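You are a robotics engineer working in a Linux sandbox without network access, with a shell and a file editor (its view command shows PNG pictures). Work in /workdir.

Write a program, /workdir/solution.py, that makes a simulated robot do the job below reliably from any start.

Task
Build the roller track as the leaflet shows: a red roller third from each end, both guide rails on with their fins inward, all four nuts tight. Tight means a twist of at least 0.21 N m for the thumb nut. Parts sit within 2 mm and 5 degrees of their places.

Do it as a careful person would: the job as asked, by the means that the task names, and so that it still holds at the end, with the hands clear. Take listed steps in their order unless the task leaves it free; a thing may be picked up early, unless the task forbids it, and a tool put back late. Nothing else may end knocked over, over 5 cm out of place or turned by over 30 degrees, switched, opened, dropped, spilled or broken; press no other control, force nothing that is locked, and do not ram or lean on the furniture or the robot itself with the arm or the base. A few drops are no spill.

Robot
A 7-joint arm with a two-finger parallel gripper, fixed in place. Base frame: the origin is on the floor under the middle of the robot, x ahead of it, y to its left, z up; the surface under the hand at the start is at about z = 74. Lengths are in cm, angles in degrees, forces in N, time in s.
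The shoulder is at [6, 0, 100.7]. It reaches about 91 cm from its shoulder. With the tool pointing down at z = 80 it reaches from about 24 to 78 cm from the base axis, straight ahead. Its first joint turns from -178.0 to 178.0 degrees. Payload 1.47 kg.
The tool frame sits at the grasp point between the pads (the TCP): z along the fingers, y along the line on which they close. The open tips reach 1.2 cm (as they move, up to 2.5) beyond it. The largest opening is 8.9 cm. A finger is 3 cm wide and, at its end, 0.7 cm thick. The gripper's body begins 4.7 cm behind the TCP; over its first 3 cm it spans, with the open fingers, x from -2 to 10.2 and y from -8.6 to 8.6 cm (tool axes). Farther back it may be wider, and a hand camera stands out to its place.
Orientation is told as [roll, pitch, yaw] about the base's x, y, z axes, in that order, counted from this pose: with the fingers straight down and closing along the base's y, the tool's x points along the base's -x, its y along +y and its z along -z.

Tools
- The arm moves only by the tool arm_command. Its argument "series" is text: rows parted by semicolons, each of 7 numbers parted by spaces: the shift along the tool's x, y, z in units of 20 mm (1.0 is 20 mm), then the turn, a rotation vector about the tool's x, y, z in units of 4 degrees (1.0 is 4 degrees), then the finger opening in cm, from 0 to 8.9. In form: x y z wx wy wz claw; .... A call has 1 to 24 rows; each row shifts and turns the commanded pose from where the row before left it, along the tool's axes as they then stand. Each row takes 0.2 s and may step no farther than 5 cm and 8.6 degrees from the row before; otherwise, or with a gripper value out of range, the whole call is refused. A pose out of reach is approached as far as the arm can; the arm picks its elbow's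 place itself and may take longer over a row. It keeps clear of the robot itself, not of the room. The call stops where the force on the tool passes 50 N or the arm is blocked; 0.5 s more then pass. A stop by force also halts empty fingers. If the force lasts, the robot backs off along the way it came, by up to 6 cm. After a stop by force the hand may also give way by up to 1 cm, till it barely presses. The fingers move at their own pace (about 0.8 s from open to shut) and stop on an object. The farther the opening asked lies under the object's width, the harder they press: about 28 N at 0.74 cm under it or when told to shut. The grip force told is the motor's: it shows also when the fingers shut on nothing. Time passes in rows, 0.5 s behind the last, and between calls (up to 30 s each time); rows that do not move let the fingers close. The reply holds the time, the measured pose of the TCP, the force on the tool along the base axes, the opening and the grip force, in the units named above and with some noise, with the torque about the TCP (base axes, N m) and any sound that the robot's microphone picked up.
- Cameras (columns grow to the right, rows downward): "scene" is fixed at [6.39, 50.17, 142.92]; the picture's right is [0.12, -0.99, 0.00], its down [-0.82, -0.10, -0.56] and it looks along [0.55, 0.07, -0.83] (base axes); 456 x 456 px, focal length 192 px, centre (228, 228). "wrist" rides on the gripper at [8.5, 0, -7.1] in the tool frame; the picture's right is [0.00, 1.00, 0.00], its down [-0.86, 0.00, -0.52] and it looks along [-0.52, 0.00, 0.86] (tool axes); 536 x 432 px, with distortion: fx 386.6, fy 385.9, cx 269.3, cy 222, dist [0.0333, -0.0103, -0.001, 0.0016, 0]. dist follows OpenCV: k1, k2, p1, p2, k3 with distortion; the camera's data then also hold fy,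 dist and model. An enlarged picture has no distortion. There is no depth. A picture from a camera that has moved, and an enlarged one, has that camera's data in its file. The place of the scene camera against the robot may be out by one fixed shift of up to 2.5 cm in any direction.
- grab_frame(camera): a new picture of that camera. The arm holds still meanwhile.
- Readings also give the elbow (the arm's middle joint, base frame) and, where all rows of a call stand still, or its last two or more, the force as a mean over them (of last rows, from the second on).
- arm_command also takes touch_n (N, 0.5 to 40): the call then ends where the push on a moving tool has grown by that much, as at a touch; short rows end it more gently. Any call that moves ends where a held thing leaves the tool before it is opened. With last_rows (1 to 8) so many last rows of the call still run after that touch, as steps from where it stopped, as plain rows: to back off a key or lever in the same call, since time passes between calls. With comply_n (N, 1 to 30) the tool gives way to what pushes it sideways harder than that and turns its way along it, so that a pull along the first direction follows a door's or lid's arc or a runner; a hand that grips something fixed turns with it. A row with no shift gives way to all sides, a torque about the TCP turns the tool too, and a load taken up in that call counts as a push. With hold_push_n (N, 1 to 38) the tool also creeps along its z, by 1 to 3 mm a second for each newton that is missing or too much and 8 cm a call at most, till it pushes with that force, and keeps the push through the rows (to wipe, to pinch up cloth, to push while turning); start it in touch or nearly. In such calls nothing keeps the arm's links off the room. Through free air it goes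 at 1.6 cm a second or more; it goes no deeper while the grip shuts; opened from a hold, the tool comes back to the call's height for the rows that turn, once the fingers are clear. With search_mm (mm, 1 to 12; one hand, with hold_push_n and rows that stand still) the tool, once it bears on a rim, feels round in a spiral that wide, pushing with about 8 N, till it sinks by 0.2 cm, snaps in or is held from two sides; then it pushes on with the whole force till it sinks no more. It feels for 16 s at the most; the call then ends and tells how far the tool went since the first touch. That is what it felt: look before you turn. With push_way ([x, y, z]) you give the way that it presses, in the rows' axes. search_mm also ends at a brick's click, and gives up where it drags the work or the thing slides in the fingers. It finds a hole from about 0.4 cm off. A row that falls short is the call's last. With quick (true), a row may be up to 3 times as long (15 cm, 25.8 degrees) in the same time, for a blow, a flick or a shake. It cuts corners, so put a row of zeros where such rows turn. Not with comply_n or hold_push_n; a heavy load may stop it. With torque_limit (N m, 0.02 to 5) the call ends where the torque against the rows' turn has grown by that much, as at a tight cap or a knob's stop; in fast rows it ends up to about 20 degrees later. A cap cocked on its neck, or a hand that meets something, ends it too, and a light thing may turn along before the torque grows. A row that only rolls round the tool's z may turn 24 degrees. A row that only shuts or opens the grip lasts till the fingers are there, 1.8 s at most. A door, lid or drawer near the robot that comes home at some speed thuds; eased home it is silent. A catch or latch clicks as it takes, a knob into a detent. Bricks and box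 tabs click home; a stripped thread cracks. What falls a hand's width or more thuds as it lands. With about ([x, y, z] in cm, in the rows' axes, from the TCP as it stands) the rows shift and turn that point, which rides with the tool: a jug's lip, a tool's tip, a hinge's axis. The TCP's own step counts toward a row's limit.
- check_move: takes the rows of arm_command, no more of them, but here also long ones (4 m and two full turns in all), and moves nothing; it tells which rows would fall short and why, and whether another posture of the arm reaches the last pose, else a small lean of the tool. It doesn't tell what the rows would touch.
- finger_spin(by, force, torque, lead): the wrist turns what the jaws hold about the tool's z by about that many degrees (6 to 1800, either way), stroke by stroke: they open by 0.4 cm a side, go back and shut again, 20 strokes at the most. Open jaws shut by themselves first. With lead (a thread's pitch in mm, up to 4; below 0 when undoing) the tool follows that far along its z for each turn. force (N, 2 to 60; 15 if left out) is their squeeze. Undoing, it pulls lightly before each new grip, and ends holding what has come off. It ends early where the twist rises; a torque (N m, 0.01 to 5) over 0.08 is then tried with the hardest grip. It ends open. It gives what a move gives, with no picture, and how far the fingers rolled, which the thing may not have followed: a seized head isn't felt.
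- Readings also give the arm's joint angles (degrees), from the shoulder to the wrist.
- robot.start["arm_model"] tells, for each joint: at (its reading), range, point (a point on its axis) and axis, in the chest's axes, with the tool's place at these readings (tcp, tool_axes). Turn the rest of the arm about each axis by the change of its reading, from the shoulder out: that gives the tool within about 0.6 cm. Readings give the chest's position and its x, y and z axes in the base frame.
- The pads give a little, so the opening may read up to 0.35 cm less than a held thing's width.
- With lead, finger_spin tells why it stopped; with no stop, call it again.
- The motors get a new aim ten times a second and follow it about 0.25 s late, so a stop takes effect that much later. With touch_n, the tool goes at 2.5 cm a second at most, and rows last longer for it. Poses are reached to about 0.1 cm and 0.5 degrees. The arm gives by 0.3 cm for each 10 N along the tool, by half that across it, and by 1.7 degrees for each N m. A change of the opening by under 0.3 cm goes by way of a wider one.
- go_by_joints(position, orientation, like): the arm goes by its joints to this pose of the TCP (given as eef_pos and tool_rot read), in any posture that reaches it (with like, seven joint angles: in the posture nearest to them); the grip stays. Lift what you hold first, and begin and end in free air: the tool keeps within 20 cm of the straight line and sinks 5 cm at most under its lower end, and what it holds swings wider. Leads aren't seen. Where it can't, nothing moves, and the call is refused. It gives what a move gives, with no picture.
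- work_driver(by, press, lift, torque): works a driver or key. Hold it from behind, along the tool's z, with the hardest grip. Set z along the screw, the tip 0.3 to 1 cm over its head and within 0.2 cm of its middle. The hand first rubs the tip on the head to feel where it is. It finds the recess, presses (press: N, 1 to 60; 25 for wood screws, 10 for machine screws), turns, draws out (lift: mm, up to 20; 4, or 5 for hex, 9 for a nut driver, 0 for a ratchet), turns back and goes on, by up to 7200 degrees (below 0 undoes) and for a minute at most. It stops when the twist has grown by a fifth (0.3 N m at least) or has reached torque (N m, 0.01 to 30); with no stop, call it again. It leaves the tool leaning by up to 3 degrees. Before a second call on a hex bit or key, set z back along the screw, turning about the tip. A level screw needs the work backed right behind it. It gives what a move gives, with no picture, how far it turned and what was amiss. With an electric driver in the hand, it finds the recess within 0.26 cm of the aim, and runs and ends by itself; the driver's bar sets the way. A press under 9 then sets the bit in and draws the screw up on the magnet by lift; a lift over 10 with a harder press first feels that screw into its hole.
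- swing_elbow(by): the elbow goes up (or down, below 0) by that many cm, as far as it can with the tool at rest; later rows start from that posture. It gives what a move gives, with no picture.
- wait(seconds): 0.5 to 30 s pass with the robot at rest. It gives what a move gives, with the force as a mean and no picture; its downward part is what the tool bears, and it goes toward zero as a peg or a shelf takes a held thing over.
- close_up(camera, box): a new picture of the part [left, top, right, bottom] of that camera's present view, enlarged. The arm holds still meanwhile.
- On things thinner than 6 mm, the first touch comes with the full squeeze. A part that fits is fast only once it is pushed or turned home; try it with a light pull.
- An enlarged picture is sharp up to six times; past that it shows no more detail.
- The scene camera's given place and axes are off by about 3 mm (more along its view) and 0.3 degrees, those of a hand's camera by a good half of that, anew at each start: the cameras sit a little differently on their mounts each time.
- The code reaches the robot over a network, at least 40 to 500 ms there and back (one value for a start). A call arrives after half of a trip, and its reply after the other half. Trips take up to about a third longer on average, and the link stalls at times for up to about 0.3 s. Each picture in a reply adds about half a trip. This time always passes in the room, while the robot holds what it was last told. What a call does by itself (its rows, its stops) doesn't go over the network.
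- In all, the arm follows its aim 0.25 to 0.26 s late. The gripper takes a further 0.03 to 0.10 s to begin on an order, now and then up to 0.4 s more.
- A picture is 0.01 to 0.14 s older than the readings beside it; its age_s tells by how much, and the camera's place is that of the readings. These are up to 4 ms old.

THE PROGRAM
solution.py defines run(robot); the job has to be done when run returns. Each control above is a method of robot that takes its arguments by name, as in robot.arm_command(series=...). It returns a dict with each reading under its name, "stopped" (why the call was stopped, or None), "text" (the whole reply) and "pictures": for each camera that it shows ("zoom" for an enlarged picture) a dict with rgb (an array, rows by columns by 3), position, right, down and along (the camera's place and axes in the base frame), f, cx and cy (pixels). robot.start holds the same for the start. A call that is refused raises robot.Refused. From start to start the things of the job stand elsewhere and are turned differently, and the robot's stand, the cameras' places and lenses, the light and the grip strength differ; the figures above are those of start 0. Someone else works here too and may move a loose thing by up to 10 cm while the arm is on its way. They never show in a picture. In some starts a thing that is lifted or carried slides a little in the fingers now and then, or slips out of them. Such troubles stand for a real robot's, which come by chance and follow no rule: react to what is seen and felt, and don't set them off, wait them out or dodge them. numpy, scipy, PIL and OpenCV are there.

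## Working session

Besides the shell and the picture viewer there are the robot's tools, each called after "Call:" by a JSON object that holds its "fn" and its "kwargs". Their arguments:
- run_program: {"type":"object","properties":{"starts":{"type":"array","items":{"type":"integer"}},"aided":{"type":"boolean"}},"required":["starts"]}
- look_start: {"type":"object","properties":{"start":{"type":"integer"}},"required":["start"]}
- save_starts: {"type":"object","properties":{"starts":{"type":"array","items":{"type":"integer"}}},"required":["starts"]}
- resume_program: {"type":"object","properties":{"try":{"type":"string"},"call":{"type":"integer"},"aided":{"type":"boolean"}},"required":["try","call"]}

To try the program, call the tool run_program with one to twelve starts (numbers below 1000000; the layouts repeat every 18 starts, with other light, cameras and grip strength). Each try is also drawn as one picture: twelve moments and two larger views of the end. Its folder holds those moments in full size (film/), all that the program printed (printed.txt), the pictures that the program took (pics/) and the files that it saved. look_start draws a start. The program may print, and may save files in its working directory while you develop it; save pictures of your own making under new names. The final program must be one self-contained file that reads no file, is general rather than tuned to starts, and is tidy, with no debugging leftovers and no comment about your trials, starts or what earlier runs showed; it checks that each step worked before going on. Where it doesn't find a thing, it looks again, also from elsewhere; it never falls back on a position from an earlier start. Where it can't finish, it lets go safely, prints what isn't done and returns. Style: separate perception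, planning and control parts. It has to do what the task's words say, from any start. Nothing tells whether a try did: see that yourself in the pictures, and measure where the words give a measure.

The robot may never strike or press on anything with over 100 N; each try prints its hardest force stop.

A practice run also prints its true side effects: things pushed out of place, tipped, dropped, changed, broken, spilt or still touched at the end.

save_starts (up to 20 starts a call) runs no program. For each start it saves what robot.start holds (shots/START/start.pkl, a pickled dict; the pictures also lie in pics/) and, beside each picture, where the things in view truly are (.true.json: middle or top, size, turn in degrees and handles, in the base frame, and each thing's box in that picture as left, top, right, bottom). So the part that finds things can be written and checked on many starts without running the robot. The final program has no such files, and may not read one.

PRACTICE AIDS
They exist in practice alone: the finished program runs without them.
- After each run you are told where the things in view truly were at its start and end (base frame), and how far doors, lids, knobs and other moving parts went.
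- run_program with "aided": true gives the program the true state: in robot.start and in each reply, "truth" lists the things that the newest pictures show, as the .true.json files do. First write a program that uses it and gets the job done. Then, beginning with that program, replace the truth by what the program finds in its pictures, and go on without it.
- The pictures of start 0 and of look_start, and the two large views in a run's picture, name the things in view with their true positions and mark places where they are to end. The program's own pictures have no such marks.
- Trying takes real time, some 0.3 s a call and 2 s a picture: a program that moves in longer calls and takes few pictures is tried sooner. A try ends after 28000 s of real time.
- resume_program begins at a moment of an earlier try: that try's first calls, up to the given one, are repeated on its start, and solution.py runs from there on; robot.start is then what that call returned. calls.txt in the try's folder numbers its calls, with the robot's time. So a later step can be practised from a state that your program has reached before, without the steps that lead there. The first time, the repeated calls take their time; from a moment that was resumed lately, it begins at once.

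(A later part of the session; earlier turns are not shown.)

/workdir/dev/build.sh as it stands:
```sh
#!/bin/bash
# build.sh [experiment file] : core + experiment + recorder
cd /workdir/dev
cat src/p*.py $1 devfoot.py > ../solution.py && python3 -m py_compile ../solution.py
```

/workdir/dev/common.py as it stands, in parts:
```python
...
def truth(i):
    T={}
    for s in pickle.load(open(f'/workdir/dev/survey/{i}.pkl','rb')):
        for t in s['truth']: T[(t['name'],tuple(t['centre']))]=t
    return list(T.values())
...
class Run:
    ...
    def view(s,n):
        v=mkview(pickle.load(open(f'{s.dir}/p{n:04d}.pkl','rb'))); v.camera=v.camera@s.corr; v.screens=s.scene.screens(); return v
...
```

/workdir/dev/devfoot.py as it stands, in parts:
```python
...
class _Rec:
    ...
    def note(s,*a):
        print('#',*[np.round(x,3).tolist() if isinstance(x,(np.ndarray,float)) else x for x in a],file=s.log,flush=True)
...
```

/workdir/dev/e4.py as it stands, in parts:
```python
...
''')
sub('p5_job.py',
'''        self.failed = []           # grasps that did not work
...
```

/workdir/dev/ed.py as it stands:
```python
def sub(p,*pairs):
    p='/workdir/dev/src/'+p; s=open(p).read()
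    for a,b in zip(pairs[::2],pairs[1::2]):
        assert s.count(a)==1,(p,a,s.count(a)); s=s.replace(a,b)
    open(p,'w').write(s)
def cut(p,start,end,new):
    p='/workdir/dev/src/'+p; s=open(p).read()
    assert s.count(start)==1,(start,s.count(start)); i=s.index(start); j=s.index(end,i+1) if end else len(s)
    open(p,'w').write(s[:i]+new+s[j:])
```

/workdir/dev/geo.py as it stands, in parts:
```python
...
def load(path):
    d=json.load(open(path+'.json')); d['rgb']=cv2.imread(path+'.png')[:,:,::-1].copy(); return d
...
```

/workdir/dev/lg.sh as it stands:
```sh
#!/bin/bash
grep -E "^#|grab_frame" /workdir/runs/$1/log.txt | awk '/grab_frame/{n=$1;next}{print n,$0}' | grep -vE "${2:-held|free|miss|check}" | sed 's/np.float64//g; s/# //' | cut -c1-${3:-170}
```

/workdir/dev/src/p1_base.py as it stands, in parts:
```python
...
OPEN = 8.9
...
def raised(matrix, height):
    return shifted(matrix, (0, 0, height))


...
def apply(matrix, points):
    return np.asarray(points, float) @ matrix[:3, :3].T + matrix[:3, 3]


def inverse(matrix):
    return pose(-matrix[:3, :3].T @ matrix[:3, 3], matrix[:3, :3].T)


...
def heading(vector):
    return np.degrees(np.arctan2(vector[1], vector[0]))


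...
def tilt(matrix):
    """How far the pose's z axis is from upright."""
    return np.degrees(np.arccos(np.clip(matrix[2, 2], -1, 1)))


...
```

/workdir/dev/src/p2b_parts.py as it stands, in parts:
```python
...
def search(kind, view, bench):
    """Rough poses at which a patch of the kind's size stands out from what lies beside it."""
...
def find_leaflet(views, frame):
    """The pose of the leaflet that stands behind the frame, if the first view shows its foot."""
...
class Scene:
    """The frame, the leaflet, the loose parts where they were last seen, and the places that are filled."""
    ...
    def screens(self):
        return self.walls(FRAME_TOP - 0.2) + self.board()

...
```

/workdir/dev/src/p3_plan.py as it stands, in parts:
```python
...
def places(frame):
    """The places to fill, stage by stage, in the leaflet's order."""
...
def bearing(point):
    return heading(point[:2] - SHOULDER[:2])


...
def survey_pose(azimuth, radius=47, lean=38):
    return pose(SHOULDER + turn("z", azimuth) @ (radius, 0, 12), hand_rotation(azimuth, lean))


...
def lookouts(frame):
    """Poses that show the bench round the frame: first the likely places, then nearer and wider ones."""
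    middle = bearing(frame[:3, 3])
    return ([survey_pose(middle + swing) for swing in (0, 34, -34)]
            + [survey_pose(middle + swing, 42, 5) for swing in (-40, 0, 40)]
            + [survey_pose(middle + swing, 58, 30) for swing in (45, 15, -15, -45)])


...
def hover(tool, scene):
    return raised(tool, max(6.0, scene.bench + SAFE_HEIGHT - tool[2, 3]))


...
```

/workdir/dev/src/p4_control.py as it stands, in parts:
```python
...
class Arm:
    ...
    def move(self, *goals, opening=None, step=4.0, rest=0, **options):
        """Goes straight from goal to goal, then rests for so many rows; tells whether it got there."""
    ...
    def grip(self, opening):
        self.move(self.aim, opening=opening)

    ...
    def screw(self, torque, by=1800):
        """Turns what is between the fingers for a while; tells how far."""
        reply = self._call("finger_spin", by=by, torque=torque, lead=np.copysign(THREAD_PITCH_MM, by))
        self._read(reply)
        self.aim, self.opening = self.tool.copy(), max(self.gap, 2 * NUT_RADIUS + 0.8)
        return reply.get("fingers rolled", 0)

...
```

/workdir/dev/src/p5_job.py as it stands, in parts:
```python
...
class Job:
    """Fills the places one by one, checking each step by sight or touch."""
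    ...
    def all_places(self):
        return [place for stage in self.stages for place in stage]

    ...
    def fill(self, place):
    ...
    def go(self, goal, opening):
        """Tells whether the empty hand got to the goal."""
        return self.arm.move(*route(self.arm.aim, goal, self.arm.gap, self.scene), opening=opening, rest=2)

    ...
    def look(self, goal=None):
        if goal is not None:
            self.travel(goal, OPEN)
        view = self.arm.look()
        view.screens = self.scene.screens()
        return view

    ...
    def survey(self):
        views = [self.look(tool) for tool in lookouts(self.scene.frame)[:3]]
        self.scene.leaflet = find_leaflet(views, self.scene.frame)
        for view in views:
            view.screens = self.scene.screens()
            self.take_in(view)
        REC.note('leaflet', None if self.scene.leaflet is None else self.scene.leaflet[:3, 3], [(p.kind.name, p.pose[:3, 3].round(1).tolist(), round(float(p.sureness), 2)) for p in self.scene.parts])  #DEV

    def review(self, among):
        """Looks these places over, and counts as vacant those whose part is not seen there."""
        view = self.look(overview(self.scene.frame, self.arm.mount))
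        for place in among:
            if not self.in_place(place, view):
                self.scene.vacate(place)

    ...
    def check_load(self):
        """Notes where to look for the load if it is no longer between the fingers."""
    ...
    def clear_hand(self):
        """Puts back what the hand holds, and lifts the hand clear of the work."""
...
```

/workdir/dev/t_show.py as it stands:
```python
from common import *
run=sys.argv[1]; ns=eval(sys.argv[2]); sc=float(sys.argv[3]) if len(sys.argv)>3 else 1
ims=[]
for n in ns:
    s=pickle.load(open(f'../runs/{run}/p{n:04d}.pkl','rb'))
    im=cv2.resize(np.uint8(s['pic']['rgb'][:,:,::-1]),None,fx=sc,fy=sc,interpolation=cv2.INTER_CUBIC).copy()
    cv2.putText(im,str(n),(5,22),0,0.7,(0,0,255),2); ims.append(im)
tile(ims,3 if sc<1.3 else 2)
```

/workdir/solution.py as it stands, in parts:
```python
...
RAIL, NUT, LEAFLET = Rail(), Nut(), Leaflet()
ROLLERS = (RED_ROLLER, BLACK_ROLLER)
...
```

```bash
cd /workdir/runs; tail -5 018_start6/calls.txt; tail -8 018_start6/log.txt | cut -c1-220; echo; tail -5 018_start2/calls.txt; tail -8 018_start2/log.txt | cut -c1-220; cat ../dev/t10.py; cat ../dev/t11.py
```

```text
717 2201.8 s grab_frame
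718 2204.1 s arm_command
719 2204.2 s grab_frame
720 2206.7 s arm_command
721 2206.8 s grab_frame
# check black roller in slot 7 1 sup 0.979 off [0.131, 0.037, 0.181] True
# check black roller in slot 2 1 sup 0.938 off [0.085, 0.017, 0.072] True
# check black roller in slot 9 1 sup 0.969 off [0.031, 0.051, 0.079] True
# check black roller in slot 1 1 sup 0.895 off [0.036, 0.303, 0.22] True
# check black roller in slot 10 1 sup 0.055 off [0.001, 0.163, 0.06] False
720 arm_co 8  t 2206.7 [48.5, -11.34, 92.9] [0.3, 22.3, 164.9] F [-0.1, 0.7, 0.9] T [-0.04, 0.01, -0.02] g 8.89 0.1 J [-59, -22, 46, 147, 30, 29, -22]  {'mean force': [-0.16, -0.45, 0.17]}
721 grab_frame {'camera': 'wrist'} 
# check black roller in slot 10 2 sup 0.077 off [0.098, 0.234, 0.119] False

646 1936.9 s grab_frame
647 1945.0 s arm_command
648 1945.3 s grab_frame
649 1947.9 s arm_command
650 1948.2 s grab_frame
# check black roller in slot 7 1 sup 0.979 off [0.111, 0.044, 0.195] True
# check black roller in slot 2 1 sup 0.98 off [0.129, 0.053, 0.152] True
# check black roller in slot 9 1 sup 0.969 off [0.13, 0.049, 0.031] True
# check black roller in slot 1 1 sup 0.969 off [0.001, 0.062, 0.039] True
# check black roller in slot 10 1 sup 0.031 off [0.158, 0.089, 0.046] False
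649 arm_co 8  t 1947.9 [43.79, -16.05, 92.67] [-0.2, 22.1, 156.4] F [-1.0, -0.3, 1.4] T [0.0, 0.02, 0.02] g 8.86 0.0 J [-63, -28, 42, 152, 35, 31, -25]  {'mean force': [0.11, -0.33, -0.31]}
650 grab_frame {'camera': 'wrist'} 
# check black roller in slot 10 2 sup 0.051 off [0.198, 0.125, 0.166] False
from common import *
for run,ns,fill in (('018_start6',(453,433,439),(1,2,3,4,5,6,7,8)),('018_start6',(453,441,429),(1,2,3,4,5,6,7,8)),('018_start2',(430,408,414),(0,1,2,3,4,5,6,7,8)),('018_start2',(430,418,414),(0,1,2,3,4,5,6,7,8)),('016_start0',(202,),range(10)),('016_start17',(207,),range(10))):
    R=Run(run); P=places(R.frame)
    R.scene.filled=[p for p in P[0]+P[1] if int(p.name.split()[-1])-1 in fill]
    vs=[R.view(n) for n in ns]
    print(run,ns); t=time.time()
    fallen_roller(BLACK_ROLLER,vs,R.scene); covering_roller(vs,R.frame,SLOT_X[list(fill)]); print(time.time()-t)
from common import *
for run,n,others in (('018_start7',178,()),('018_start12',43,())):
    R=Run(run); v=R.view(n); S=R.scene; S.update(v,[RAIL]); L=inverse(R.frame)
    for p in S.parts:
        if tilt(p.pose)>35:
            for extra in (0,138):
                q=p._replace(pose=RAIL.resting(np.r_[apply(p.pose,RAIL.centre)[:2],S.bench],p.pose[:3,:3]@turn('x',extra))); S.replace(p,q.pose) if False else None
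                t=time.time()
                g=choose_grasp(q,S,S.obstacles(but=p)); 
                if g is None: print(run,'no grasp',choose_drag(q,S)); continue
                print(run,extra,(L@g.tool)[:3,3].round(1),'lean',lean_of(g.tool),'tw',twist(g.tool),g[1:],'room',hand_room(g.tool,g.opening,S.obstacles(but=p)),'own',room(apply(g.tool,hand_points(g.opening)[0]),RAIL.blocks(q.pose)),time.time()-t)
                pl,way=choose_righting_place(q,g,S); held=squared_up(FALLEN_RAIL,inverse(g.tool)@q.pose); tool=pl@inverse(held)
                print('  ',held.round(2)[:3], (L@tool)[:3,3].round(1),lean_of(tool),twist(tool),way@R.frame[:3,:3], tool[:3,2]@R.frame[:3,:3],tilt(pl))
    print([ (round(strain(t),2),(L@t)[:3,3].round(0)) for t in inspection_viewpoints(R.frame,pose((8.5,0,-7.1),np.array([[0,1,0],[-.86,0,-.52],[-.52,0,.86]]).T))])
```

```bash
cd /workdir/dev; grep -n "leaflet" ../runs/01[5678]*/log.txt | cut -c1-110; ls ../runs/018_start7/ | grep p00 | head -14; python3 t_show.py 018_start7 '[18,20,22]' 2>&1 | tail -1
```

```text
../runs/015_start0/log.txt:21:# leaflet [57.645, 56.642, 74.023] [('rail', [46.3, 47.8, 74.0], np.float64(1.0)
../runs/015_start1/log.txt:24:# leaflet [53.291, 55.563, 74.029] [('rail', [51.9, 45.4, 74.0], np.float64(1.0)
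../runs/015_start5/log.txt:21:# leaflet [37.846, 70.099, 73.968] [('rail', [34.2, 52.7, 74.0], np.float64(1.0)
../runs/015_start7/log.txt:24:# leaflet None [('rail', [54.6, 44.1, 74.1], np.float64(0.63)), ('rail', [63.0, 
../runs/016_start0/log.txt:21:# leaflet [57.662, 56.639, 74.005] [('black roller', [24.5, 24.9, 75.6], 0.47), 
../runs/016_start1/log.txt:24:# leaflet [53.242, 55.61, 73.987] [('rail', [51.9, 45.4, 74.0], 0.88), ('rail', 
../runs/016_start17/log.txt:27:# leaflet [61.57, 62.419, 74.033] [('rail', [51.0, 47.6, 74.0], 0.47), ('rail',
../runs/016_start9/log.txt:21:# leaflet [64.399, 47.096, 74.012] [('rail', [50.5, 34.5, 74.0], 0.92), ('rail',
../runs/017_start15/log.txt:21:# leaflet [77.795, 8.669, 74.025] [('rail', [66.1, -7.9, 73.9], 0.88), ('rail',
../runs/017_start2/log.txt:27:# leaflet [70.181, 3.809, 74.037] [('rail', [62.4, -4.9, 74.0], 0.98), ('rail', 
../runs/017_start3/log.txt:21:# leaflet [65.693, 45.478, 74.033] [('rail', [54.2, 31.5, 74.0], 0.83), ('rail',
../runs/017_start8/log.txt:24:# leaflet [59.744, 59.423, 73.996] [('rail', [52.5, 44.0, 74.0], 0.94), ('rail',
../runs/018_start12/log.txt:27:# leaflet [56.866, 59.619, 73.982] [('black roller', [31.3, 17.9, 75.6], 0.61),
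../runs/018_start2/log.txt:27:# leaflet [70.194, 3.785, 73.982] [('rail', [62.4, -4.9, 74.0], 0.98), ('rail', 
../runs/018_start6/log.txt:21:# leaflet [76.734, -1.75, 74.013] [('rail', [61.5, -0.0, 74.0], 0.98), ('rail', 
../runs/018_start7/log.txt:24:# leaflet None [('rail', [54.7, 44.1, 74.0], 0.49), ('rail', [63.1, 43.8, 74.0],
p0003.pkl
p0006.pkl
p0008.pkl
p0010.pkl
p0012.pkl
p0014.pkl
p0016.pkl
p0018.pkl
p0020.pkl
p0022.pkl
p0024.pkl
p0026.pkl
p0035.pkl
p0037.pkl
```

View /workdir/dev/v.png

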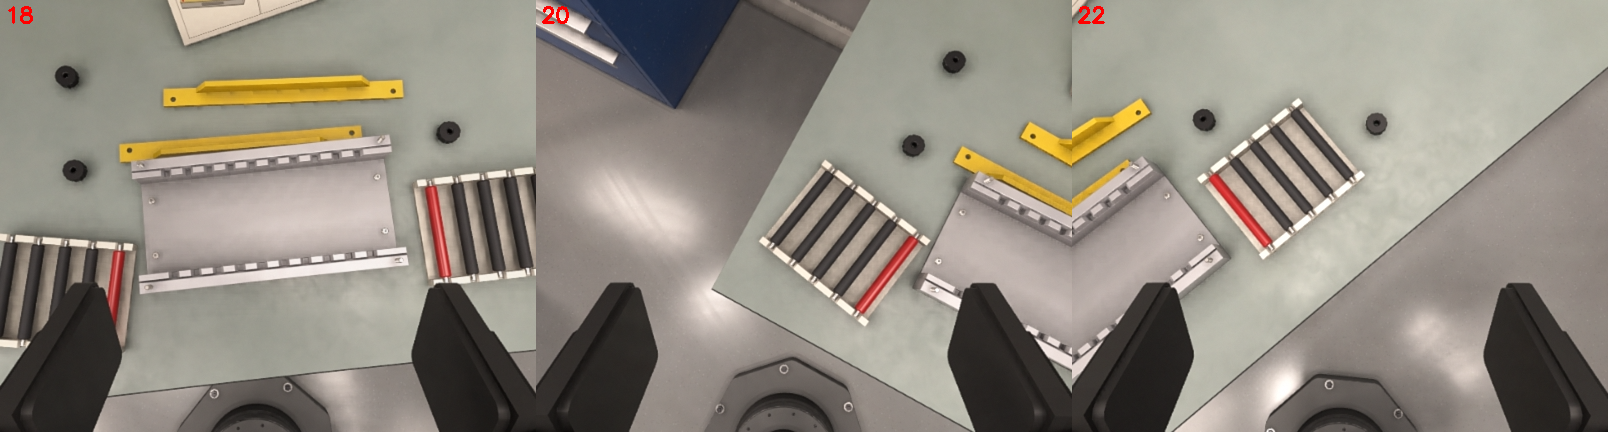

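```bash
cd /workdir/dev; cat > t13.py <<'E'
from common import *
R=Run('018_start7'); vs=[R.view(n) for n in (18,20,22)]
for v in vs: v.screens=R.scene.screens()
L=inverse(R.frame)
for k,v in enumerate(vs):
    rs=search(LEAFLET,v,R.frame[2,3])
    print(k,[( (L@r)[:2,3].round(1).tolist(), round(heading((L@r)[:3,0]))) for r in rs])
print([t for t in truth(7) if 'leaf' in t['name']], R.frame[:3,3], heading(R.frame[:3,0]))
E
python3 t13.py
```

```text
0 [([3.8, -7.3], 0), ([-3.8, 8.4], -180), ([13.6, 2.3], -180), ([-19.3, -1.6], -9), ([13.7, -9.0], -6), ([9.7, 28.9], -180), ([-0.5, 27.2], 12), ([16.3, 6.7], -6), ([11.5, -10.6], -180), ([4.9, 4.5], -177), ([7.0, -4.1], 0), ([-4.5, -2.2], -3), ([10.3, 0.6], -174), ([15.5, -1.5], 99), ([-8.8, 6.7], 3), ([18.4, 27.2], 174), ([0.9, -18.9], 0), ([13.5, -0.7], 9), ([17.2, 10.1], -174), ([-17.2, 10.2], 174), ([15.1, -15.2], 90), ([-11.0, 26.6], 6), ([-26.8, -5.7], -6), ([-27.4, -9.3], 6)]
1 [([-18.3, -14.9], 168), ([-11.4, -19.0], 0), ([-12.8, -2.9], -12), ([-76.3, 0.3], 0), ([-37.4, 5.0], -90), ([-7.7, -2.3], -6), ([-1.9, 8.8], -180), ([-42.8, -11.4], 174), ([-23.8, -20.7], 6), ([-9.2, -15.2], 174), ([-23.4, 7.1], -174), ([-55.6, -1.4], -6), ([-14.8, -11.1], -90), ([-48.8, -12.4], -180), ([-17.2, 0.3], -12), ([-22.3, 10.5], 174), ([-53.1, 2.0], 6), ([-76.4, 2.4], -180), ([-45.2, -18.1], -3), ([-74.6, -2.0], 111), ([-45.4, -20.6], -18), ([-54.2, -3.4], 162), ([-35.3, -14.7], 81), ([-11.7, -12.5], 141)]
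2 [([37.9, -19.1], 0), ([30.7, -10.2], -180), ([14.8, 2.8], -180), ([26.2, -21.5], 12), ([19.4, 0.3], -90), ([41.7, -8.5], -174), ([28.4, -17.3], -90), ([3.2, -18.1], 81)]
[] [49.25036416 35.21461629 74.01223979] -45.038827801231605
```

```bash
cd /workdir/dev; python3 - <<'E'
exec(open('ed.py').read())
sub('p5_job.py','''        views = [self.look(tool) for tool in lookouts(self.scene.frame)[:3]]
        self.scene.leaflet = find_leaflet(views, self.scene.frame)
''','''        frame = self.scene.frame
        views = [self.look(tool) for tool in lookouts(frame)[:3]]
        self.scene.leaflet = find_leaflet(views, frame)
        if self.scene.leaflet is None and self.go(survey_pose(bearing(frame[:3, 3]), lean=50), OPEN):
            self.scene.leaflet = find_leaflet([self.look()] + views, frame)
''')
E
cat > mkres.py <<'E'
# mkres.py RUN 'filled names predicate (python expr on i=stage index, n=name)' 'todo expr' [extra file]
import pickle,sys,numpy as np
run,filled,todo=sys.argv[1:4]
frame,corr=pickle.load(open(f'/workdir/runs/{run}/cal.pkl','rb'))
s=f'''

def _build(self):
    frame=np.array({frame.tolist()}); corr=np.array({corr.tolist()})
    _pk.dump((frame, corr), open('cal.pkl', 'wb'))
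    self.scene,self.stages,self.arm.correction=Scene(frame),places(frame),corr
    P=self.all_places(); S=self.stages
    slot=lambda p:int(p.name.split()[-1]) if p.kind in ROLLERS else 0
    self.scene.filled=[p for p in P if {filled}]
    self.arm.opening=self.arm.gap; self.clear_hand()
    self.survey(); self.troubled=True
    todo=[p for p in P if {todo}]
    for place in todo:
        NOW[0]=place.name
        try: self.fill(place)
        except Setback as s: print('GAVE UP',s); self.clear_hand()
    self.review(todo)
Job.build=_build
NOW=[None]
'''
if len(sys.argv)>4: s+=open(sys.argv[4]).read()
open('/workdir/dev/x_res.py','w').write(s)
E
python3 mkres.py 018_start6 '2<=slot(p)<=9' 'slot(p) in (1,10)'; ./build.sh x_res.py; grep -nE "^(41[5-9]|42[0-2]) " ../runs/018_start6/log.txt | cut -c1-160; grep -E "^41[7-9] " ../runs/018_start6/calls.txt
```

```text
595:415 arm_co 1  t 937.9 [48.17, 7.79, 81.78] [-0.1, 30.2, 179.7] F [-0.2, -0.6, -0.3] T [0.01, -0.03, 0.03] g 0.03 22.4 J [56, 12, -35, 134, 151, -9, -130]  {
597:416 arm_co 1  t 939.2 [48.17, 7.79, 81.78] [-0.1, 30.2, 179.7] F [0.1, 0.2, -0.2] T [0.01, 0.02, 0.0] g 0.59 0.1 J [56, 12, -35, 134, 151, -9, -130]  {'mean
598:417 arm_co 4  t 940.7 [48.07, 7.8, 87.86] [-0.1, 30.3, 179.8] F [-0.3, 0.3, -0.3] T [-0.03, 0.0, 0.01] g 0.59 0.1 J [48, 3, -27, 131, 153, -20, -136]  
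600:418 arm_co 7  t 943.9 [48.47, 11.34, 92.64] [-0.1, 21.9, -165.0] F [-0.6, -0.5, 0.1] T [-0.02, 0.01, 0.03] g 8.89 0.0 J [-12, 7, 30, 115, 173, -37, -174]  {
601:419 grab_frame {'camera': 'wrist'} 
602:420 arm_co 6  t 952.3 [47.1, -0.12, 103.37] [0.0, 25.0, -179.7] F [-0.9, -0.4, -0.6] T [0.0, -0.02, -0.01] g 8.89 0.1 J [-96, 21, 115, 113, 148, -55, -150] 
603:421 go_by_ 1 {'position': [47.277339721818095, -0.02426828973031003, 103.41626448499451], 'orientation': [0.0, 24.999999999999996, -179.92706474899524], 'li
604:422 arm_co 7  t 959.5 [52.97, -0.03, 112.67] [0.1, 38.0, -179.9] F [-0.3, -0.6, 0.3] T [-0.02, -0.02, 0.02] g 8.89 0.2 J [-23, -30, 19, 133, 18, 39, -14]  {
417 940.7 s arm_command
418 943.9 s arm_command
419 944.0 s grab_frame
```

Call:
{"fn": "resume_program", "kwargs": {"try": "018_start6", "call": 419}}

```text
start 6: the program ran to its end; ended at 1066 s after 56 calls; force stops 0; side effects: none; picture: runs/019_start6/film.png
truly, at the start (base frame, cm): roller middle [39.9, 30.8, 75.6], turned -89.0 degrees; roller middle [40.0, 27.5, 75.6], turned -89.0 degrees; brake roller middle [40.1, 17.6, 75.6], turned -89.0 degrees; roller middle [40.0, 24.2, 75.6], turned -89.0 degrees; roller middle [40.1, 20.9, 75.6], turned -89.0 degrees; roller middle [45.2, -25.3, 75.6], turned -75.0 degrees; roller middle [46.0, -28.4, 75.6], turned -75.0 degrees; brake roller middle [44.3, -22.2, 75.6], turned -75.0 degrees; roller middle [46.8, -31.6, 75.6], turned -75.0 degrees; roller middle [47.7, -34.9, 75.6], turned -75.0 degrees; guide rail middle [61.2, 0.0, 75.1], turned -88.0 degrees; guide rail middle [70.2, 2.1, 75.1], turned 84.0 degrees; thumb nut middle [38.1, 36.0, 74.7], turned -179.0 degrees; thumb nut middle [62.4, -22.7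, 74.7], turned -141.0 degrees; thumb nut middle [67.2, -30.9, 74.7], turned 137.0 degrees; roller rest middle [40.0, 24.1, 74.9], turned -89.0 degrees
truly, at the end (base frame, cm): roller middle [49.8, 9.1, 76.8], turned -90.0 degrees; roller middle [49.8, 3.9, 76.8], turned -90.0 degrees; brake roller middle [49.9, 6.4, 76.8], turned -90.0 degrees; roller middle [49.8, 11.7, 76.8], turned -90.0 degrees; roller middle [49.8, 1.2, 76.8], turned 90.0 degrees; roller middle [49.8, -1.4, 76.8], turned 90.0 degrees; roller middle [49.8, -11.7, 76.8], turned 90.0 degrees; brake roller middle [49.9, -6.5, 76.8], turned 90.0 degrees; roller middle [49.9, -3.9, 76.8], turned -90.0 degrees; roller middle [49.8, -9.2, 76.8], turned -90.0 degrees; guide rail middle [61.2, 0.0, 75.1], turned -88.0 degrees; guide rail middle [70.2, 2.1, 75.1], turned 84.0 degrees; thumb nut middle [64.5, 23.4, 74.7], turned -157.0 degrees; thumb nut middle [38.1, 36.0, 74.7], turned -179.0 degrees; thumb nut middle [62.4, -22.7, 74.7], turned -141.0 degrees; thumb nut middle [67.2, -30.9, 74.7], turned 137.0 degrees
Not done: near guide rail, far guide rail, near left nut, near right nut, far left nut, far right nut.
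```

```bash
cd /workdir/dev; ./lg.sh 019_start6 'xxx' 200; cat ../runs/019_start6/printed.txt
```

```text
6 leaflet [76.745, -1.732, 74.013] [('rail', [61.6, 0.0, 74.0], 0.97), ('rail', [70.0, 2.1, 74.0], 0.9), ('black roller', [48.7, 12.2, 78.3], 0.97), ('nut', [64.5, 23.4, 74.0], 1.0), ('nut', [38.1, 35
6 ===== black roller in slot 1 0
16 outlined [-11.826, -0.486, 2.567] 91.203 14.725 score 0.8560673 sup 0.897 dev 0.435 [True, True, True, True]
16 grasp [46.848, 11.734, 79.18] tw -14.751 lean 14.725 1.9 3.187 None
22 held black roller [2.898, -0.018, 1.909] was [2.953, -0.0, 1.909] sup 1.0
22    free [2.908, -0.018, 1.877] rot [-0.0, 0.27, -0.094] sup 1.0 dev 0.06
22 miss [[-5.691, -0.06, 1.376], [5.609, -0.054, 1.411]]
22 height 0.023 [[-5.631, 0.055, 0.006], [5.669, 0.041, 0.041]]
29 check black roller in slot 1 1 sup 0.864 off [0.407, 0.059, 0.114] True
31 check black roller in slot 1 2 sup 0.874 off [0.011, 0.057, 0.085] True
31 ===== black roller in slot 10 0
39 outlined [0.503, 0.453, 4.045] 89.95 0.204 score 0.7131251 sup 0.588 dev 0.243 [True, True, True, True]
39 outlined [5.437, 0.086, 4.081] 89.91 0.047 score 0.675969 sup 0.726 dev 0.207 [True, False, False, True]
39 outlined [-7.792, 0.245, 4.249] 89.85 0.082 score 0.6161097 sup 0.477 dev 0.353 [True, False, True, True]
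39 outlined [7.857, 0.132, 4.123] 90.022 0.001 score 0.5646368 sup 0.514 dev 0.341 [True, True, True, True]
39 covering [-2.86, -1.2, 4.04] -0.054 60.5
39 grasp [48.683, 2.831, 80.25] tw -3.722 lean 3.097 2.4 3.062 None
46 held black roller [0.14, -0.023, 2.239] was [0.013, -0.0, 2.239] sup 1.0
46    free [0.042, -0.024, 2.491] rot [0.0, -3.269, 0.286] sup 1.0 dev 0.584
46 miss [[-5.69, -0.001, 1.417], [5.61, -0.059, 1.405]]
46 height 0.031 [[-5.7, -0.016, 0.037], [5.6, -0.034, 0.025]]
54 check black roller in slot 10 1 sup 0.794 off [0.021, 0.014, 0.109] True
56 check black roller in slot 1 1 sup 0.99 off [0.017, 0.011, 0.058] True
56 check black roller in slot 10 1 sup 0.969 off [0.027, 0.053, 0.039] True
Not done: near guide rail, far guide rail, near left nut, near right nut, far left nut, far right nut.
```

View /workdir/runs/019_start6/film.png

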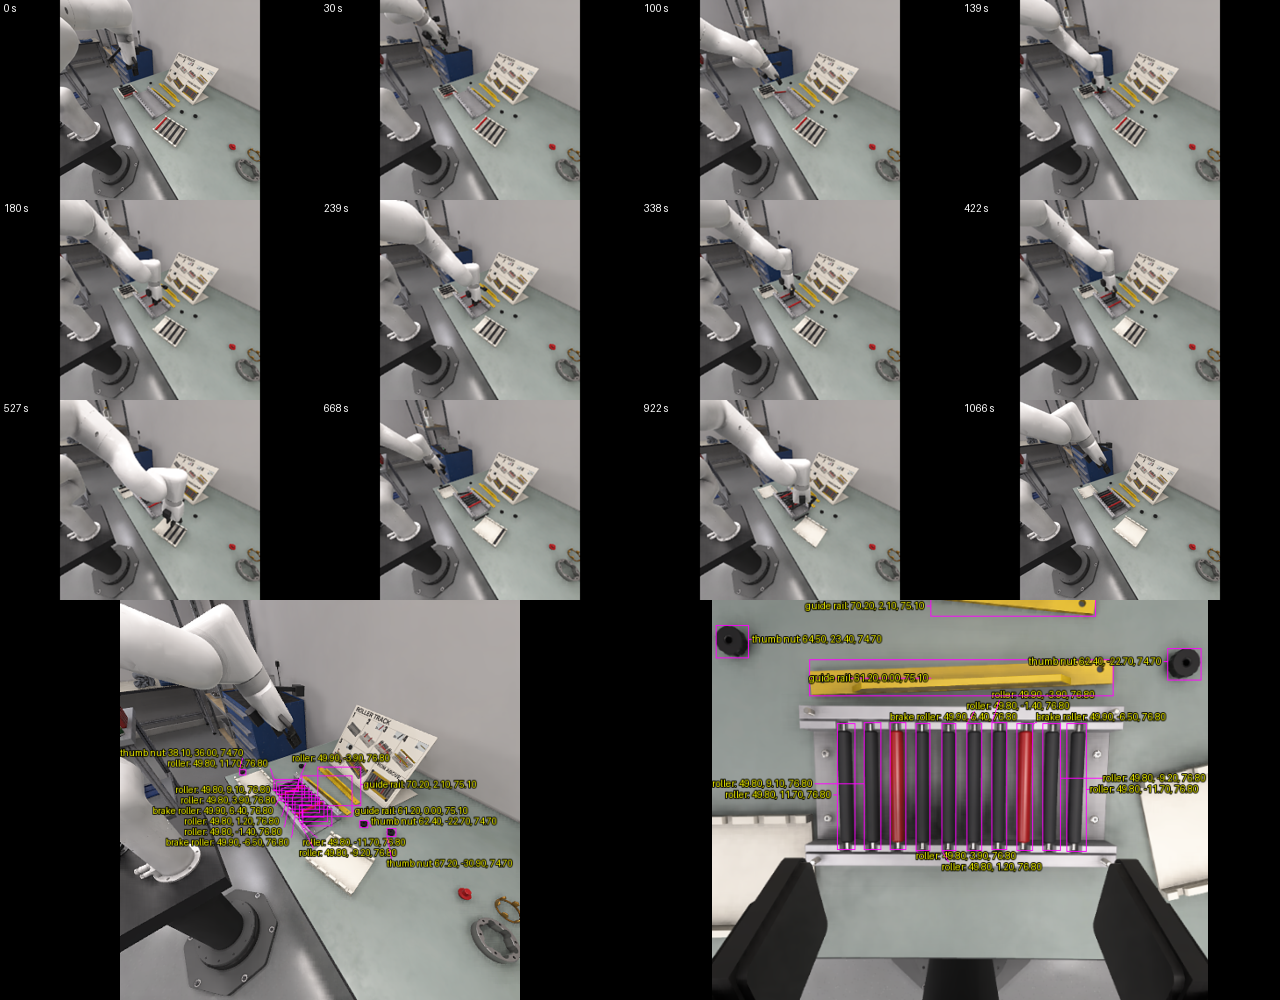

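```bash
cd /workdir/dev; cat > x_all.py <<'E'


import random
DROPS={}; NOW=[None]; PLAN={}
def HOOK(job,path):
    kind=job.load.kind; key=NOW[0]; n=DROPS.get(key,0)
    if n>=PLAN.get(key,0) or kind is FALLEN_RAIL or (kind is NUT and tilt(job.load.pose)>30): return
    DROPS[key]=n+1; arm=job.arm
    k=max(2,int(len(path)*random.uniform(0.2,1.0)))
    arm.move(*path[:k],step=2.1)
    rest=path[k:k+2] or [path[-1]]
    REC.note('DROP',kind.name,k,len(path),apply(inverse(job.scene.frame),(arm.tool@job.held)[:3,3]))
    arm.move(*rest,step=2.1,opening=arm.gap+1.2)
    arm.grip(0)
    job.check_load()
def _tighten(self,place):
    self.arm.screw(0.3,500); self.arm.move(hover(self.arm.aim,self.scene),step=1.5)
Job.tighten=_tighten
_sip=seen_in_place
def seen_in_place(place,views):
    return _sip(place._replace(pose=raised(place.pose,0.5)) if place.kind is NUT else place,views)
_fill=Job.fill
def fill(self,place):
    if not PLAN:
        random.seed(SEED+int(self.scene.frame[0,3]))
        for p in self.all_places():
            PLAN[p.name]=RAILDROPS if p.kind is RAIL else int(random.random()<(PNUT if p.kind is NUT else PROLL))
    NOW[0]=place.name
    _fill(self,place)
Job.fill=fill
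SEED=5; RAILDROPS=2; PNUT=0.6; PROLL=0.25
E
./build.sh x_all.py
```

```text
(no output)
```

Call:
{"fn": "run_program", "kwargs": {"starts": [21,25,31,33]}}

```text
start 21: the program ran to its end; ended at 723 s after 389 calls; force stops 0; side effects: none; picture: runs/020_start21/film.png
truly, at the start (base frame, cm): roller middle [20.8, 45.0, 75.6], turned -36.0 degrees; roller middle [23.5, 43.1, 75.6], turned -36.0 degrees; brake roller middle [31.5, 37.3, 75.6], turned -36.0 degrees; roller middle [26.1, 41.2, 75.6], turned -36.0 degrees; roller middle [28.8, 39.3, 75.6], turned -36.0 degrees; roller middle [58.3, 1.1, 75.6], turned -59.0 degrees; roller middle [59.9, -1.6, 75.6], turned -59.0 degrees; brake roller middle [56.6, 4.0, 75.6], turned -59.0 degrees; roller middle [61.6, -4.5, 75.6], turned -59.0 degrees; roller middle [63.3, -7.4, 75.6], turned -59.0 degrees; guide rail middle [54.0, 31.3, 75.1], turned -45.0 degrees; guide rail middle [59.2, 34.9, 75.1], turned 139.0 degrees; thumb nut middle [72.8, 19.4, 74.7], turned -154.0 degrees; thumb nut middle [80.0, 10.4, 74.7], turned 35.0 degrees; roller rest middle [59.9, -1.7, 74.9], turned -59.0 degrees; roller rest middle [26.2, 41.1, 74.9], turned -36.0 degrees
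truly, at the end (base frame, cm): roller middle [23.2, 45.5, 75.6], turned -46.0 degrees; roller middle [25.5, 43.1, 75.6], turned -46.0 degrees; brake roller middle [34.2, 37.9, 75.9], turned -51.0 degrees; roller middle [27.8, 40.7, 75.6], turned -46.0 degrees; roller middle [30.1, 38.4, 75.6], turned -46.0 degrees; roller middle [58.3, 1.1, 75.6], turned -59.0 degrees; roller middle [59.9, -1.6, 75.6], turned -59.0 degrees; brake roller middle [56.6, 4.0, 75.6], turned -59.0 degrees; roller middle [61.6, -4.5, 75.6], turned -59.0 degrees; roller middle [63.3, -7.4, 75.6], turned -59.0 degrees; guide rail middle [54.0, 31.3, 75.1], turned -45.0 degrees; guide rail middle [59.2, 34.9, 75.1], turned 139.0 degrees; thumb nut middle [80.0, 10.4, 74.7], turned 35.0 degrees; roller rest middle [27.8, 40.8, 74.9], turned -46.0 degrees; leaflet middle [71.6, 52.8, 87.3], turned -38.0 degrees
red roller in slot 3: the part does not go home
red roller in slot 3: the part does not go home
red roller in slot 3: the part does not go home
red roller in slot 3: the part does not go home
red roller in slot 3: the part does not go home
red roller in slot 3: the part does not go home
red roller in slot 3: the part does not go home
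red roller in slot 3: the part does not go home
Stopped: gave up on the red roller in slot 3
Not done: red roller in slot 3, red roller in slot 8, black roller in slot 5, black roller in slot 6, black roller in slot 4, black roller in slot 7, black roller in slot 2, black roller in slot 9, black roller in slot 1, black roller in slot 10, near guide rail, far guide rail, near left nut, near right nut, far left nut, far right nut.

start 25: the program ran to its end; ended at 1604 s after 738 calls; force stops 0; side effects: none; picture: runs/020_start25/film.png
truly, at the start (base frame, cm): roller middle [22.3, 54.3, 75.6], turned -56.0 degrees; roller middle [24.2, 51.6, 75.6], turned -56.0 degrees; brake roller middle [29.8, 43.4, 75.6], turned -56.0 degrees; roller middle [26.0, 48.8, 75.6], turned -56.0 degrees; roller middle [27.9, 46.1, 75.6], turned -56.0 degrees; roller middle [63.3, 15.3, 75.6], turned -45.0 degrees; roller middle [65.5, 13.0, 75.6], turned -45.0 degrees; brake roller middle [60.9, 17.6, 75.6], turned -45.0 degrees; roller middle [67.9, 10.7, 75.6], turned -45.0 degrees; roller middle [70.3, 8.3, 75.6], turned -45.0 degrees; guide rail middle [54.6, 43.9, 75.1], turned -46.0 degrees; guide rail middle [63.4, 43.9, 75.1], turned 131.0 degrees; thumb nut middle [38.4, 57.9, 74.7], turned -35.0 degrees; thumb nut middle [47.1, 67.1, 74.7], turned 119.0 degrees; thumb nut middle [72.3, 23.9, 74.7], turned -154.0 degrees; thumb nut middle [73.9, 1.6, 74.7], turned 45.0 degrees
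truly, at the end (base frame, cm): roller middle [41.0, 43.5, 76.8], turned -45.0 degrees; roller middle [42.9, 41.6, 76.8], turned -45.0 degrees; brake roller middle [44.8, 39.8, 76.8], turned -45.0 degrees; roller middle [46.5, 38.0, 76.8], turned -45.0 degrees; roller middle [48.4, 36.1, 76.8], turned -45.0 degrees; roller middle [50.3, 34.3, 76.8], turned -45.0 degrees; roller middle [52.2, 32.5, 76.8], turned -45.0 degrees; brake roller middle [54.0, 30.6, 76.8], turned -45.0 degrees; roller middle [55.8, 28.8, 76.8], turned 135.0 degrees; roller middle [57.6, 27.0, 76.8], turned -45.0 degrees; guide rail middle [54.2, 40.2, 78.8], turned -45.0 degrees; guide rail middle [44.3, 30.3, 78.8], turned 135.0 degrees; thumb nut middle [33.9, 40.3, 79.3], turned 177.0 degrees; thumb nut middle [44.3, 50.6, 79.3], turned 19.0 degrees; thumb nut middle [54.4, 19.8, 79.3], turned 78.0 degrees; thumb nut middle [64.8, 30.1, 79.3], turned -67.0 degrees
red roller in slot 3: the part slipped out of the fingers
red roller in slot 8: the part slipped out of the fingers
black roller in slot 9: the part slipped out of the fingers
near guide rail: the part slipped out of the fingers
near guide rail: the part slipped out of the fingers
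far guide rail: the part slipped out of the fingers
far guide rail: the part slipped out of the fingers
far left nut: the part slipped out of the fingers
The roller track is built.

start 31: the program ran to its end; ended at 1401 s after 563 calls; force stops 0; side effects: none; picture: runs/020_start31/film.png
truly, at the start (base frame, cm): roller middle [11.9, 45.5, 75.6], turned -37.0 degrees; roller middle [14.5, 43.5, 75.6], turned -37.0 degrees; brake roller middle [22.3, 37.5, 75.6], turned -37.0 degrees; roller middle [17.1, 41.5, 75.6], turned -37.0 degrees; roller middle [19.7, 39.5, 75.6], turned -37.0 degrees; roller middle [55.7, 6.8, 75.6], turned -58.0 degrees; roller middle [57.4, 4.0, 75.6], turned -58.0 degrees; brake roller middle [54.0, 9.6, 75.6], turned -58.0 degrees; roller middle [59.1, 1.2, 75.6], turned -58.0 degrees; roller middle [60.9, -1.7, 75.6], turned -58.0 degrees; guide rail middle [53.4, 35.7, 75.1], turned -45.0 degrees; guide rail middle [57.8, 40.3, 75.1], turned 135.0 degrees; thumb nut middle [32.0, 20.0, 74.7], turned 76.0 degrees; thumb nut middle [40.4, 60.4, 74.7], turned 49.0 degrees; thumb nut middle [66.9, 15.5, 74.7], turned 106.0 degrees; thumb nut middle [82.1, 18.7, 74.7], turned 133.0 degrees
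truly, at the end (base frame, cm): roller middle [33.9, 36.4, 76.8], turned -45.0 degrees; roller middle [35.9, 34.6, 76.8], turned -45.0 degrees; brake roller middle [37.6, 32.7, 76.8], turned -45.0 degrees; roller middle [39.6, 30.9, 76.8], turned -45.0 degrees; roller middle [41.4, 29.1, 76.8], turned -45.0 degrees; roller middle [43.3, 27.3, 76.8], turned -45.0 degrees; roller middle [45.1, 25.5, 76.8], turned -45.0 degrees; brake roller middle [46.9, 23.6, 76.8], turned -45.0 degrees; roller middle [48.8, 21.7, 76.8], turned -45.0 degrees; roller middle [50.6, 19.9, 76.8], turned -45.0 degrees; guide rail middle [54.4, 36.6, 75.1], turned -46.0 degrees; guide rail middle [51.9, 35.0, 74.4], turned 134.0 degrees; thumb nut middle [32.0, 20.0, 74.7], turned 76.0 degrees; thumb nut middle [40.4, 60.4, 74.7], turned 49.0 degrees; thumb nut middle [66.9, 15.5, 74.7], turned 106.0 degrees; thumb nut middle [82.1, 18.7, 74.7], turned 133.0 degrees
black roller in slot 2: the part slipped out of the fingers
black roller in slot 1: the part slipped out of the fingers
black roller in slot 1: the fingers met something on the way down
black roller in slot 10: the part slipped out of the fingers
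near guide rail: the part slipped out of the fingers
near guide rail: no loose rail is to be seen
near guide rail: no loose rail is to be seen
near guide rail: no loose rail is to be seen
near guide rail: no loose rail is to be seen
near guide rail: no loose rail is to be seen
near guide rail: no loose rail is to be seen
near guide rail: no loose rail is to be seen
Stopped: gave up on the near guide rail
Not done: near guide rail, far guide rail, near left nut, near right nut, far left nut, far right nut.

start 33: the program ran to its end; ended at 776 s after 306 calls; force stops 0; side effects: none; picture: runs/020_start33/film.png
truly, at the start (base frame, cm): roller middle [44.5, 28.4, 75.6], turned -87.0 degrees; roller middle [44.7, 25.1, 75.6], turned -87.0 degrees; brake roller middle [45.3, 15.2, 75.6], turned -87.0 degrees; roller middle [44.9, 21.8, 75.6], turned -87.0 degrees; roller middle [45.1, 18.5, 75.6], turned -87.0 degrees; roller middle [45.7, -29.2, 75.6], turned -62.0 degrees; roller middle [47.2, -32.0, 75.6], turned -62.0 degrees; brake roller middle [44.1, -26.3, 75.6], turned -62.0 degrees; roller middle [48.7, -35.0, 75.6], turned -62.0 degrees; roller middle [50.3, -37.9, 75.6], turned -62.0 degrees; guide rail middle [65.6, -8.1, 75.1], turned -90.0 degrees; guide rail middle [70.5, -7.3, 75.1], turned 88.0 degrees; thumb nut middle [64.2, 28.2, 74.7], turned -180.0 degrees; thumb nut middle [67.6, -29.8, 74.7], turned 44.0 degrees; thumb nut middle [65.5, -43.6, 74.7], turned -142.0 degrees; roller rest middle [47.2, -32.1, 74.9], turned -62.0 degrees
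truly, at the end (base frame, cm): roller middle [44.8, 28.5, 75.6], turned -85.0 degrees; roller middle [45.0, 25.2, 75.6], turned -85.0 degrees; brake roller middle [48.2, 12.6, 74.7], turned 98.0 degrees; roller middle [45.3, 21.9, 75.6], turned -85.0 degrees; roller middle [45.6, 18.6, 75.6], turned -85.0 degrees; roller middle [45.7, -29.2, 75.6], turned -62.0 degrees; roller middle [47.2, -32.1, 75.6], turned -62.0 degrees; brake roller middle [54.8, 1.4, 76.8], turned -90.0 degrees; roller middle [48.7, -35.0, 75.6], turned -62.0 degrees; roller middle [50.3, -38.0, 75.6], turned -62.0 degrees; guide rail middle [70.5, -7.3, 75.1], turned 88.0 degrees; thumb nut middle [60.7, 14.0, 74.7], turned 3.0 degrees; thumb nut middle [64.2, 28.2, 74.7], turned -180.0 degrees; roller rest middle [45.3, 21.9, 74.9], turned -85.0 degrees; leaflet middle [87.2, 7.8, 87.3], turned -95.0 degrees
red roller in slot 3: the part slipped out of the fingers
red roller in slot 3: the fingers met something on the way down
red roller in slot 3: the fingers met something on the way down
red roller in slot 8: the fingers met something on the way down
red roller in slot 8: the fingers met something on the way down
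red roller in slot 8: the fingers met something on the way down
red roller in slot 8: the fingers met something on the way down
red roller in slot 8: the fingers met something on the way down
red roller in slot 8: the fingers met something on the way down
red roller in slot 8: the fingers met something on the way down
red roller in slot 8: the fingers met something on the way down
Stopped: gave up on the red roller in slot 8
Not done: red roller in slot 8, black roller in slot 5, black roller in slot 6, black roller in slot 4, black roller in slot 7, black roller in slot 2, black roller in slot 9, black roller in slot 1, black roller in slot 10, near guide rail, far guide rail, near left nut, near right nut, far left nut, far right nut.
```

```bash
cd /workdir/dev; ./lg.sh 020_start21 'xxx' 220 | head -50; sed -n 1,24p ../runs/020_start21/log.txt | cut -c1-200
```

```text
13 frame [45.632, 24.655, 73.322] -46.747 [-0.07, -0.255, -0.164, -1.516, 0.417, -0.085, 0.288, -0.233, -0.657, 1.318] 0.76
19 leaflet [66.19, 45.329, 73.322] [('rail', [54.2, 31.8, 73.3], 0.84), ('rail', [59.0, 34.8, 73.3], 0.81), ('red roller', [31.0, 37.5, 74.9], 1.0), ('black roller', [28.3, 39.3, 74.9], 1.0), ('black roller', [25.8, 41.5
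19 ===== red roller in slot 3 0
23 hint [30.973, 37.484, 74.922] 1.0 [([31.4, 37.1, 74.9], 0.99)]
25 refit [31.319, 36.85, 74.611] tilt 1.573 dev 0.465
30 refit [31.42, 37.015, 75.53] tilt 1.465 dev 0.753
30 grasp [31.45, 37.054, 77.43] tw -3.438 lean 1.465 2.4 0.001 None
36 held red roller [0.057, 0.185, 1.879] was [0.056, 0.0, 1.879] sup 0.936
36    free [-0.046, 0.148, 2.419] rot [0.0, 1.553, 1.581] sup 1.0 dev 0.705
36 miss [[-5.631, -0.076, 1.402], [5.668, -0.026, 1.4]]
36 height 1.15 [[-5.576, -0.059, 1.102], [5.724, 0.03, 1.198]]
36 height 1.181 [[-5.496, -0.058, 1.162], [5.804, -0.008, 1.199]]
36 height 1.16 [[-5.585, -0.02, 1.132], [5.715, 0.028, 1.189]]
42 held red roller [-0.061, 0.175, 2.419] was [-0.042, -0.0, 2.419] sup 1.0
42    free [-0.059, 0.173, 2.428] rot [-0.0, 0.256, 1.705] sup 1.0 dev 0.034
42 miss [[-5.693, -0.03, 1.393], [5.607, -0.061, 1.332]]
42 height 1.161 [[-5.624, -0.009, 1.142], [5.676, 0.019, 1.18]]
42 height 1.182 [[-5.623, 0.02, 1.193], [5.677, 0.028, 1.171]]
42 height 1.172 [[-5.616, 0.013, 1.183], [5.684, 0.021, 1.161]]
48 held red roller [-0.065, 0.182, 2.419] was [-0.056, -0.0, 2.419] sup 1.0
48    free [-0.058, 0.18, 2.417] rot [-0.0, 0.355, 1.603] sup 1.0 dev 0.037
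48 miss [[-5.703, -0.04, 1.413], [5.597, -0.05, 1.391]]
48 height 1.162 [[-5.555, 0.001, 1.153], [5.745, 0.011, 1.17]]
48 height 1.121 [[-5.592, -0.008, 1.082], [5.708, 0.022, 1.159]]
48 height 1.152 [[-5.595, 0.027, 1.153], [5.705, 0.017, 1.151]]
48 SETBACK the part does not go home
48 ===== red roller in slot 3 1
68 outlined [-3.636, 5.958, 4.629] 0.022 0.315 score 0.81188697 sup 0.612 dev 0.362 [False, False, False, False]
68 outlined [-10.643, -5.958, 0.431] -2.971 4.152 score 0.7422605 sup 0.582 dev 1.287 [False, False, False, False]
68 outlined [-3.357, -5.729, 2.925] 179.3 20.886 score 0.5749881 sup 0.349 dev 0.448 [False, False, False, False]
68 outlined [1.76, -5.799, 2.778] 179.92 22.467 score 0.57103735 sup 0.426 dev 0.803 [False, False, False, False]
70 hint [31.416, 37.018, 75.53] 0.993 [([31.6, 37.2, 74.9], 0.99)]
72 refit [31.662, 37.026, 74.787] tilt 2.352 dev 0.367
77 refit [31.759, 37.191, 75.403] tilt 2.45 dev 0.723
77 grasp [31.81, 37.254, 77.301] tw -5.457 lean 2.45 2.4 0.002 None
83 held red roller [-0.347, 0.189, 1.919] was [0.005, 0.0, 1.919] sup 0.944
83    free [-0.401, 0.159, 2.33] rot [0.0, 2.484, 1.571] sup 1.0 dev 0.662
83 miss [[-5.685, -0.04, 1.425], [5.615, -0.028, 1.451]]
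83 height 1.217 [[-5.646, -0.004, 1.194], [5.653, 0.008, 1.24]]
83 height 1.195 [[-5.609, -0.053, 1.152], [5.691, -0.001, 1.238]]
83 height 1.195 [[-5.595, -0.063, 1.152], [5.705, 0.008, 1.238]]
90 held red roller [-0.384, 0.145, 2.33] was [-0.396, -0.0, 2.33] sup 1.0
90    free [-0.392, 0.141, 2.362] rot [0.0, 0.203, 1.654] sup 1.0 dev 0.053
90 miss [[-5.621, -0.009, 1.407], [5.679, -0.06, 1.354]]
90 height 1.25 [[-5.541, 0.057, 1.266], [5.759, 0.006, 1.233]]
90 height 1.22 [[-5.582, 0.006, 1.236], [5.718, -0.006, 1.203]]
90 height 1.177 [[-5.57, -0.025, 1.164], [5.73, 0.002, 1.191]]
97 held red roller [-0.388, 0.145, 2.33] was [-0.38, -0.0, 2.33] sup 1.0
97    free [-0.379, 0.142, 2.341] rot [0.0, 0.543, 1.659] sup 1.0 dev 0.066
97 miss [[-5.652, -0.025, 1.456], [5.648, -0.036, 1.443]]
1 go_by_ 1 {'position': [46.70319397786862, 23.499999999999996, 112.7], 'orientation': [0.0, 38.0, -149.99999999999997], 'like': [np.float64(29.999999999999993), -20, 0, 120, 0, 50, 0]} t 3.7 [46.64, 
2 wait 1 {'seconds': 0.5} t 4.7 [46.64, 23.48, 112.7] [0.0, 37.9, -150.1] F [0.0, -0.4, -0.2] T [0.01, 0.03, -0.02] g 8.87 0.1 J [42, -29, -10, 133, -10, 38, 7]  {'mean force': [-0.02, 0.24, -0.06]}
3 grab_frame {'camera': 'wrist'} 
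4 arm_co 8  t 7.5 [47.03, 25.91, 98.99] [0.1, 25.2, -135.1] F [-0.4, 0.1, -0.1] T [0.0, -0.02, 0.01] g 8.87 0.1 J [51, -14, -20, 136, 2, 32, -16]  {'mean force': [0.18, -0.19, -0.29]}
5 grab_frame {'camera': 'wrist'} 
6 arm_co 15  t 11.1 [44.64, 31.8, 93.97] [-0.2, 0.0, -55.3] F [0.9, -1.0, -0.6] T [-0.01, -0.01, -0.05] g 8.87 0.0 J [58, 8, -20, 113, 3, 60, -88]  {'mean force': [-0.07, 0.13, 0.1]}
7 grab_frame {'camera': 'wrist'} 
8 arm_co 15  t 14.8 [40.82, 35.19, 85.38] [0.3, 0.1, -134.9] F [-0.8, 0.5, 0.2] T [0.03, -0.03, 0.02] g 8.87 0.1 J [71, 14, -26, 120, 8, 47, -6]  {'mean force': [-0.2, 0.03, -0.13]}
9 grab_frame {'camera': 'wrist'} 
10 arm_co 10  t 17.4 [56.43, 19.5, 85.44] [-0.1, -0.1, -135.3] F [0.6, 0.5, -0.5] T [0.02, 0.01, -0.02] g 8.87 0.1 J [50, 24, -32, 109, 16, 52, -35]  {'mean force': [0.18, -0.01, 0.05]}
11 grab_frame {'camera': 'wrist'} 
12 arm_co 14  t 20.8 [52.85, 23.39, 94.01] [0.1, 0.2, 144.7] F [0.8, 0.6, 0.1] T [-0.01, 0.0, -0.01] g 8.87 0.0 J [72, 17, -50, 107, 14, 63, 52]  {'mean force': [-0.19, 0.2, 0.2]}
13 grab_frame {'camera': 'wrist'} 
# frame [45.632, 24.655, 73.322] -46.747 [-0.07, -0.255, -0.164, -1.516, 0.417, -0.085, 0.288, -0.233, -0.657, 1.318] 0.76
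14 arm_co 14  t 24.4 [45.99, 24.9, 112.69] [0.1, 38.2, -148.2] F [-0.6, 0.1, 1.1] T [0.01, -0.01, -0.01] g 8.87 0.0 J [80, -37, -38, 131, -39, 45, 28]  {'mean force': [-0.35, -0.07, -0.01]}
15 grab_frame {'camera': 'wrist'} 
16 arm_co 11  t 27.3 [25.22, 42.91, 112.73] [0.1, 38.1, -113.9] F [-0.4, -0.6, 0.6] T [-0.01, 0.01, -0.01] g 8.87 0.1 J [101, -33, -29, 132, -28, 41, 20]  {'mean force': [-0.34, 0.58, 0.04]}
17 grab_frame {'camera': 'wrist'} 
18 arm_co 18  t 31.5 [52.93, -1.78, 112.73] [-0.1, 38.3, 178.0] F [-0.4, 0.0, 0.8] T [-0.01, 0.02, 0.0] g 8.87 0.1 J [60, -45, -45, 130, -52, 54, 36]  {'mean force': [0.38, -0.29, 0.03]}
19 grab_frame {'camera': 'wrist'} 
# leaflet [66.19, 45.329, 73.322] [('rail', [54.2, 31.8, 73.3], 0.84), ('rail', [59.0, 34.8, 73.3], 0.81), ('red roller', [31.0, 37.5, 74.9], 1.0), ('black roller', [28.3, 39.3, 74.9], 1.0), ('black r
# ===== red roller in slot 3 0
20 arm_co 10  t 57.9 [43.9, 22.94, 102.67] [0.2, 25.0, -136.8] F [0.4, 0.6, 0.4] T [0.0, 0.0, -0.01] g 8.87 0.0 J [89, -40, -51, 137, -38, 49, 16]  
21 go_by_ 1 {'position': [43.95273120587846, 22.964680602747944, 102.70659936199226], 'orientation': [0.0, 24.999999999999996, -136.74718220226194], 'like': [np.float64(31.17756098681789), -20, 0, 120
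```

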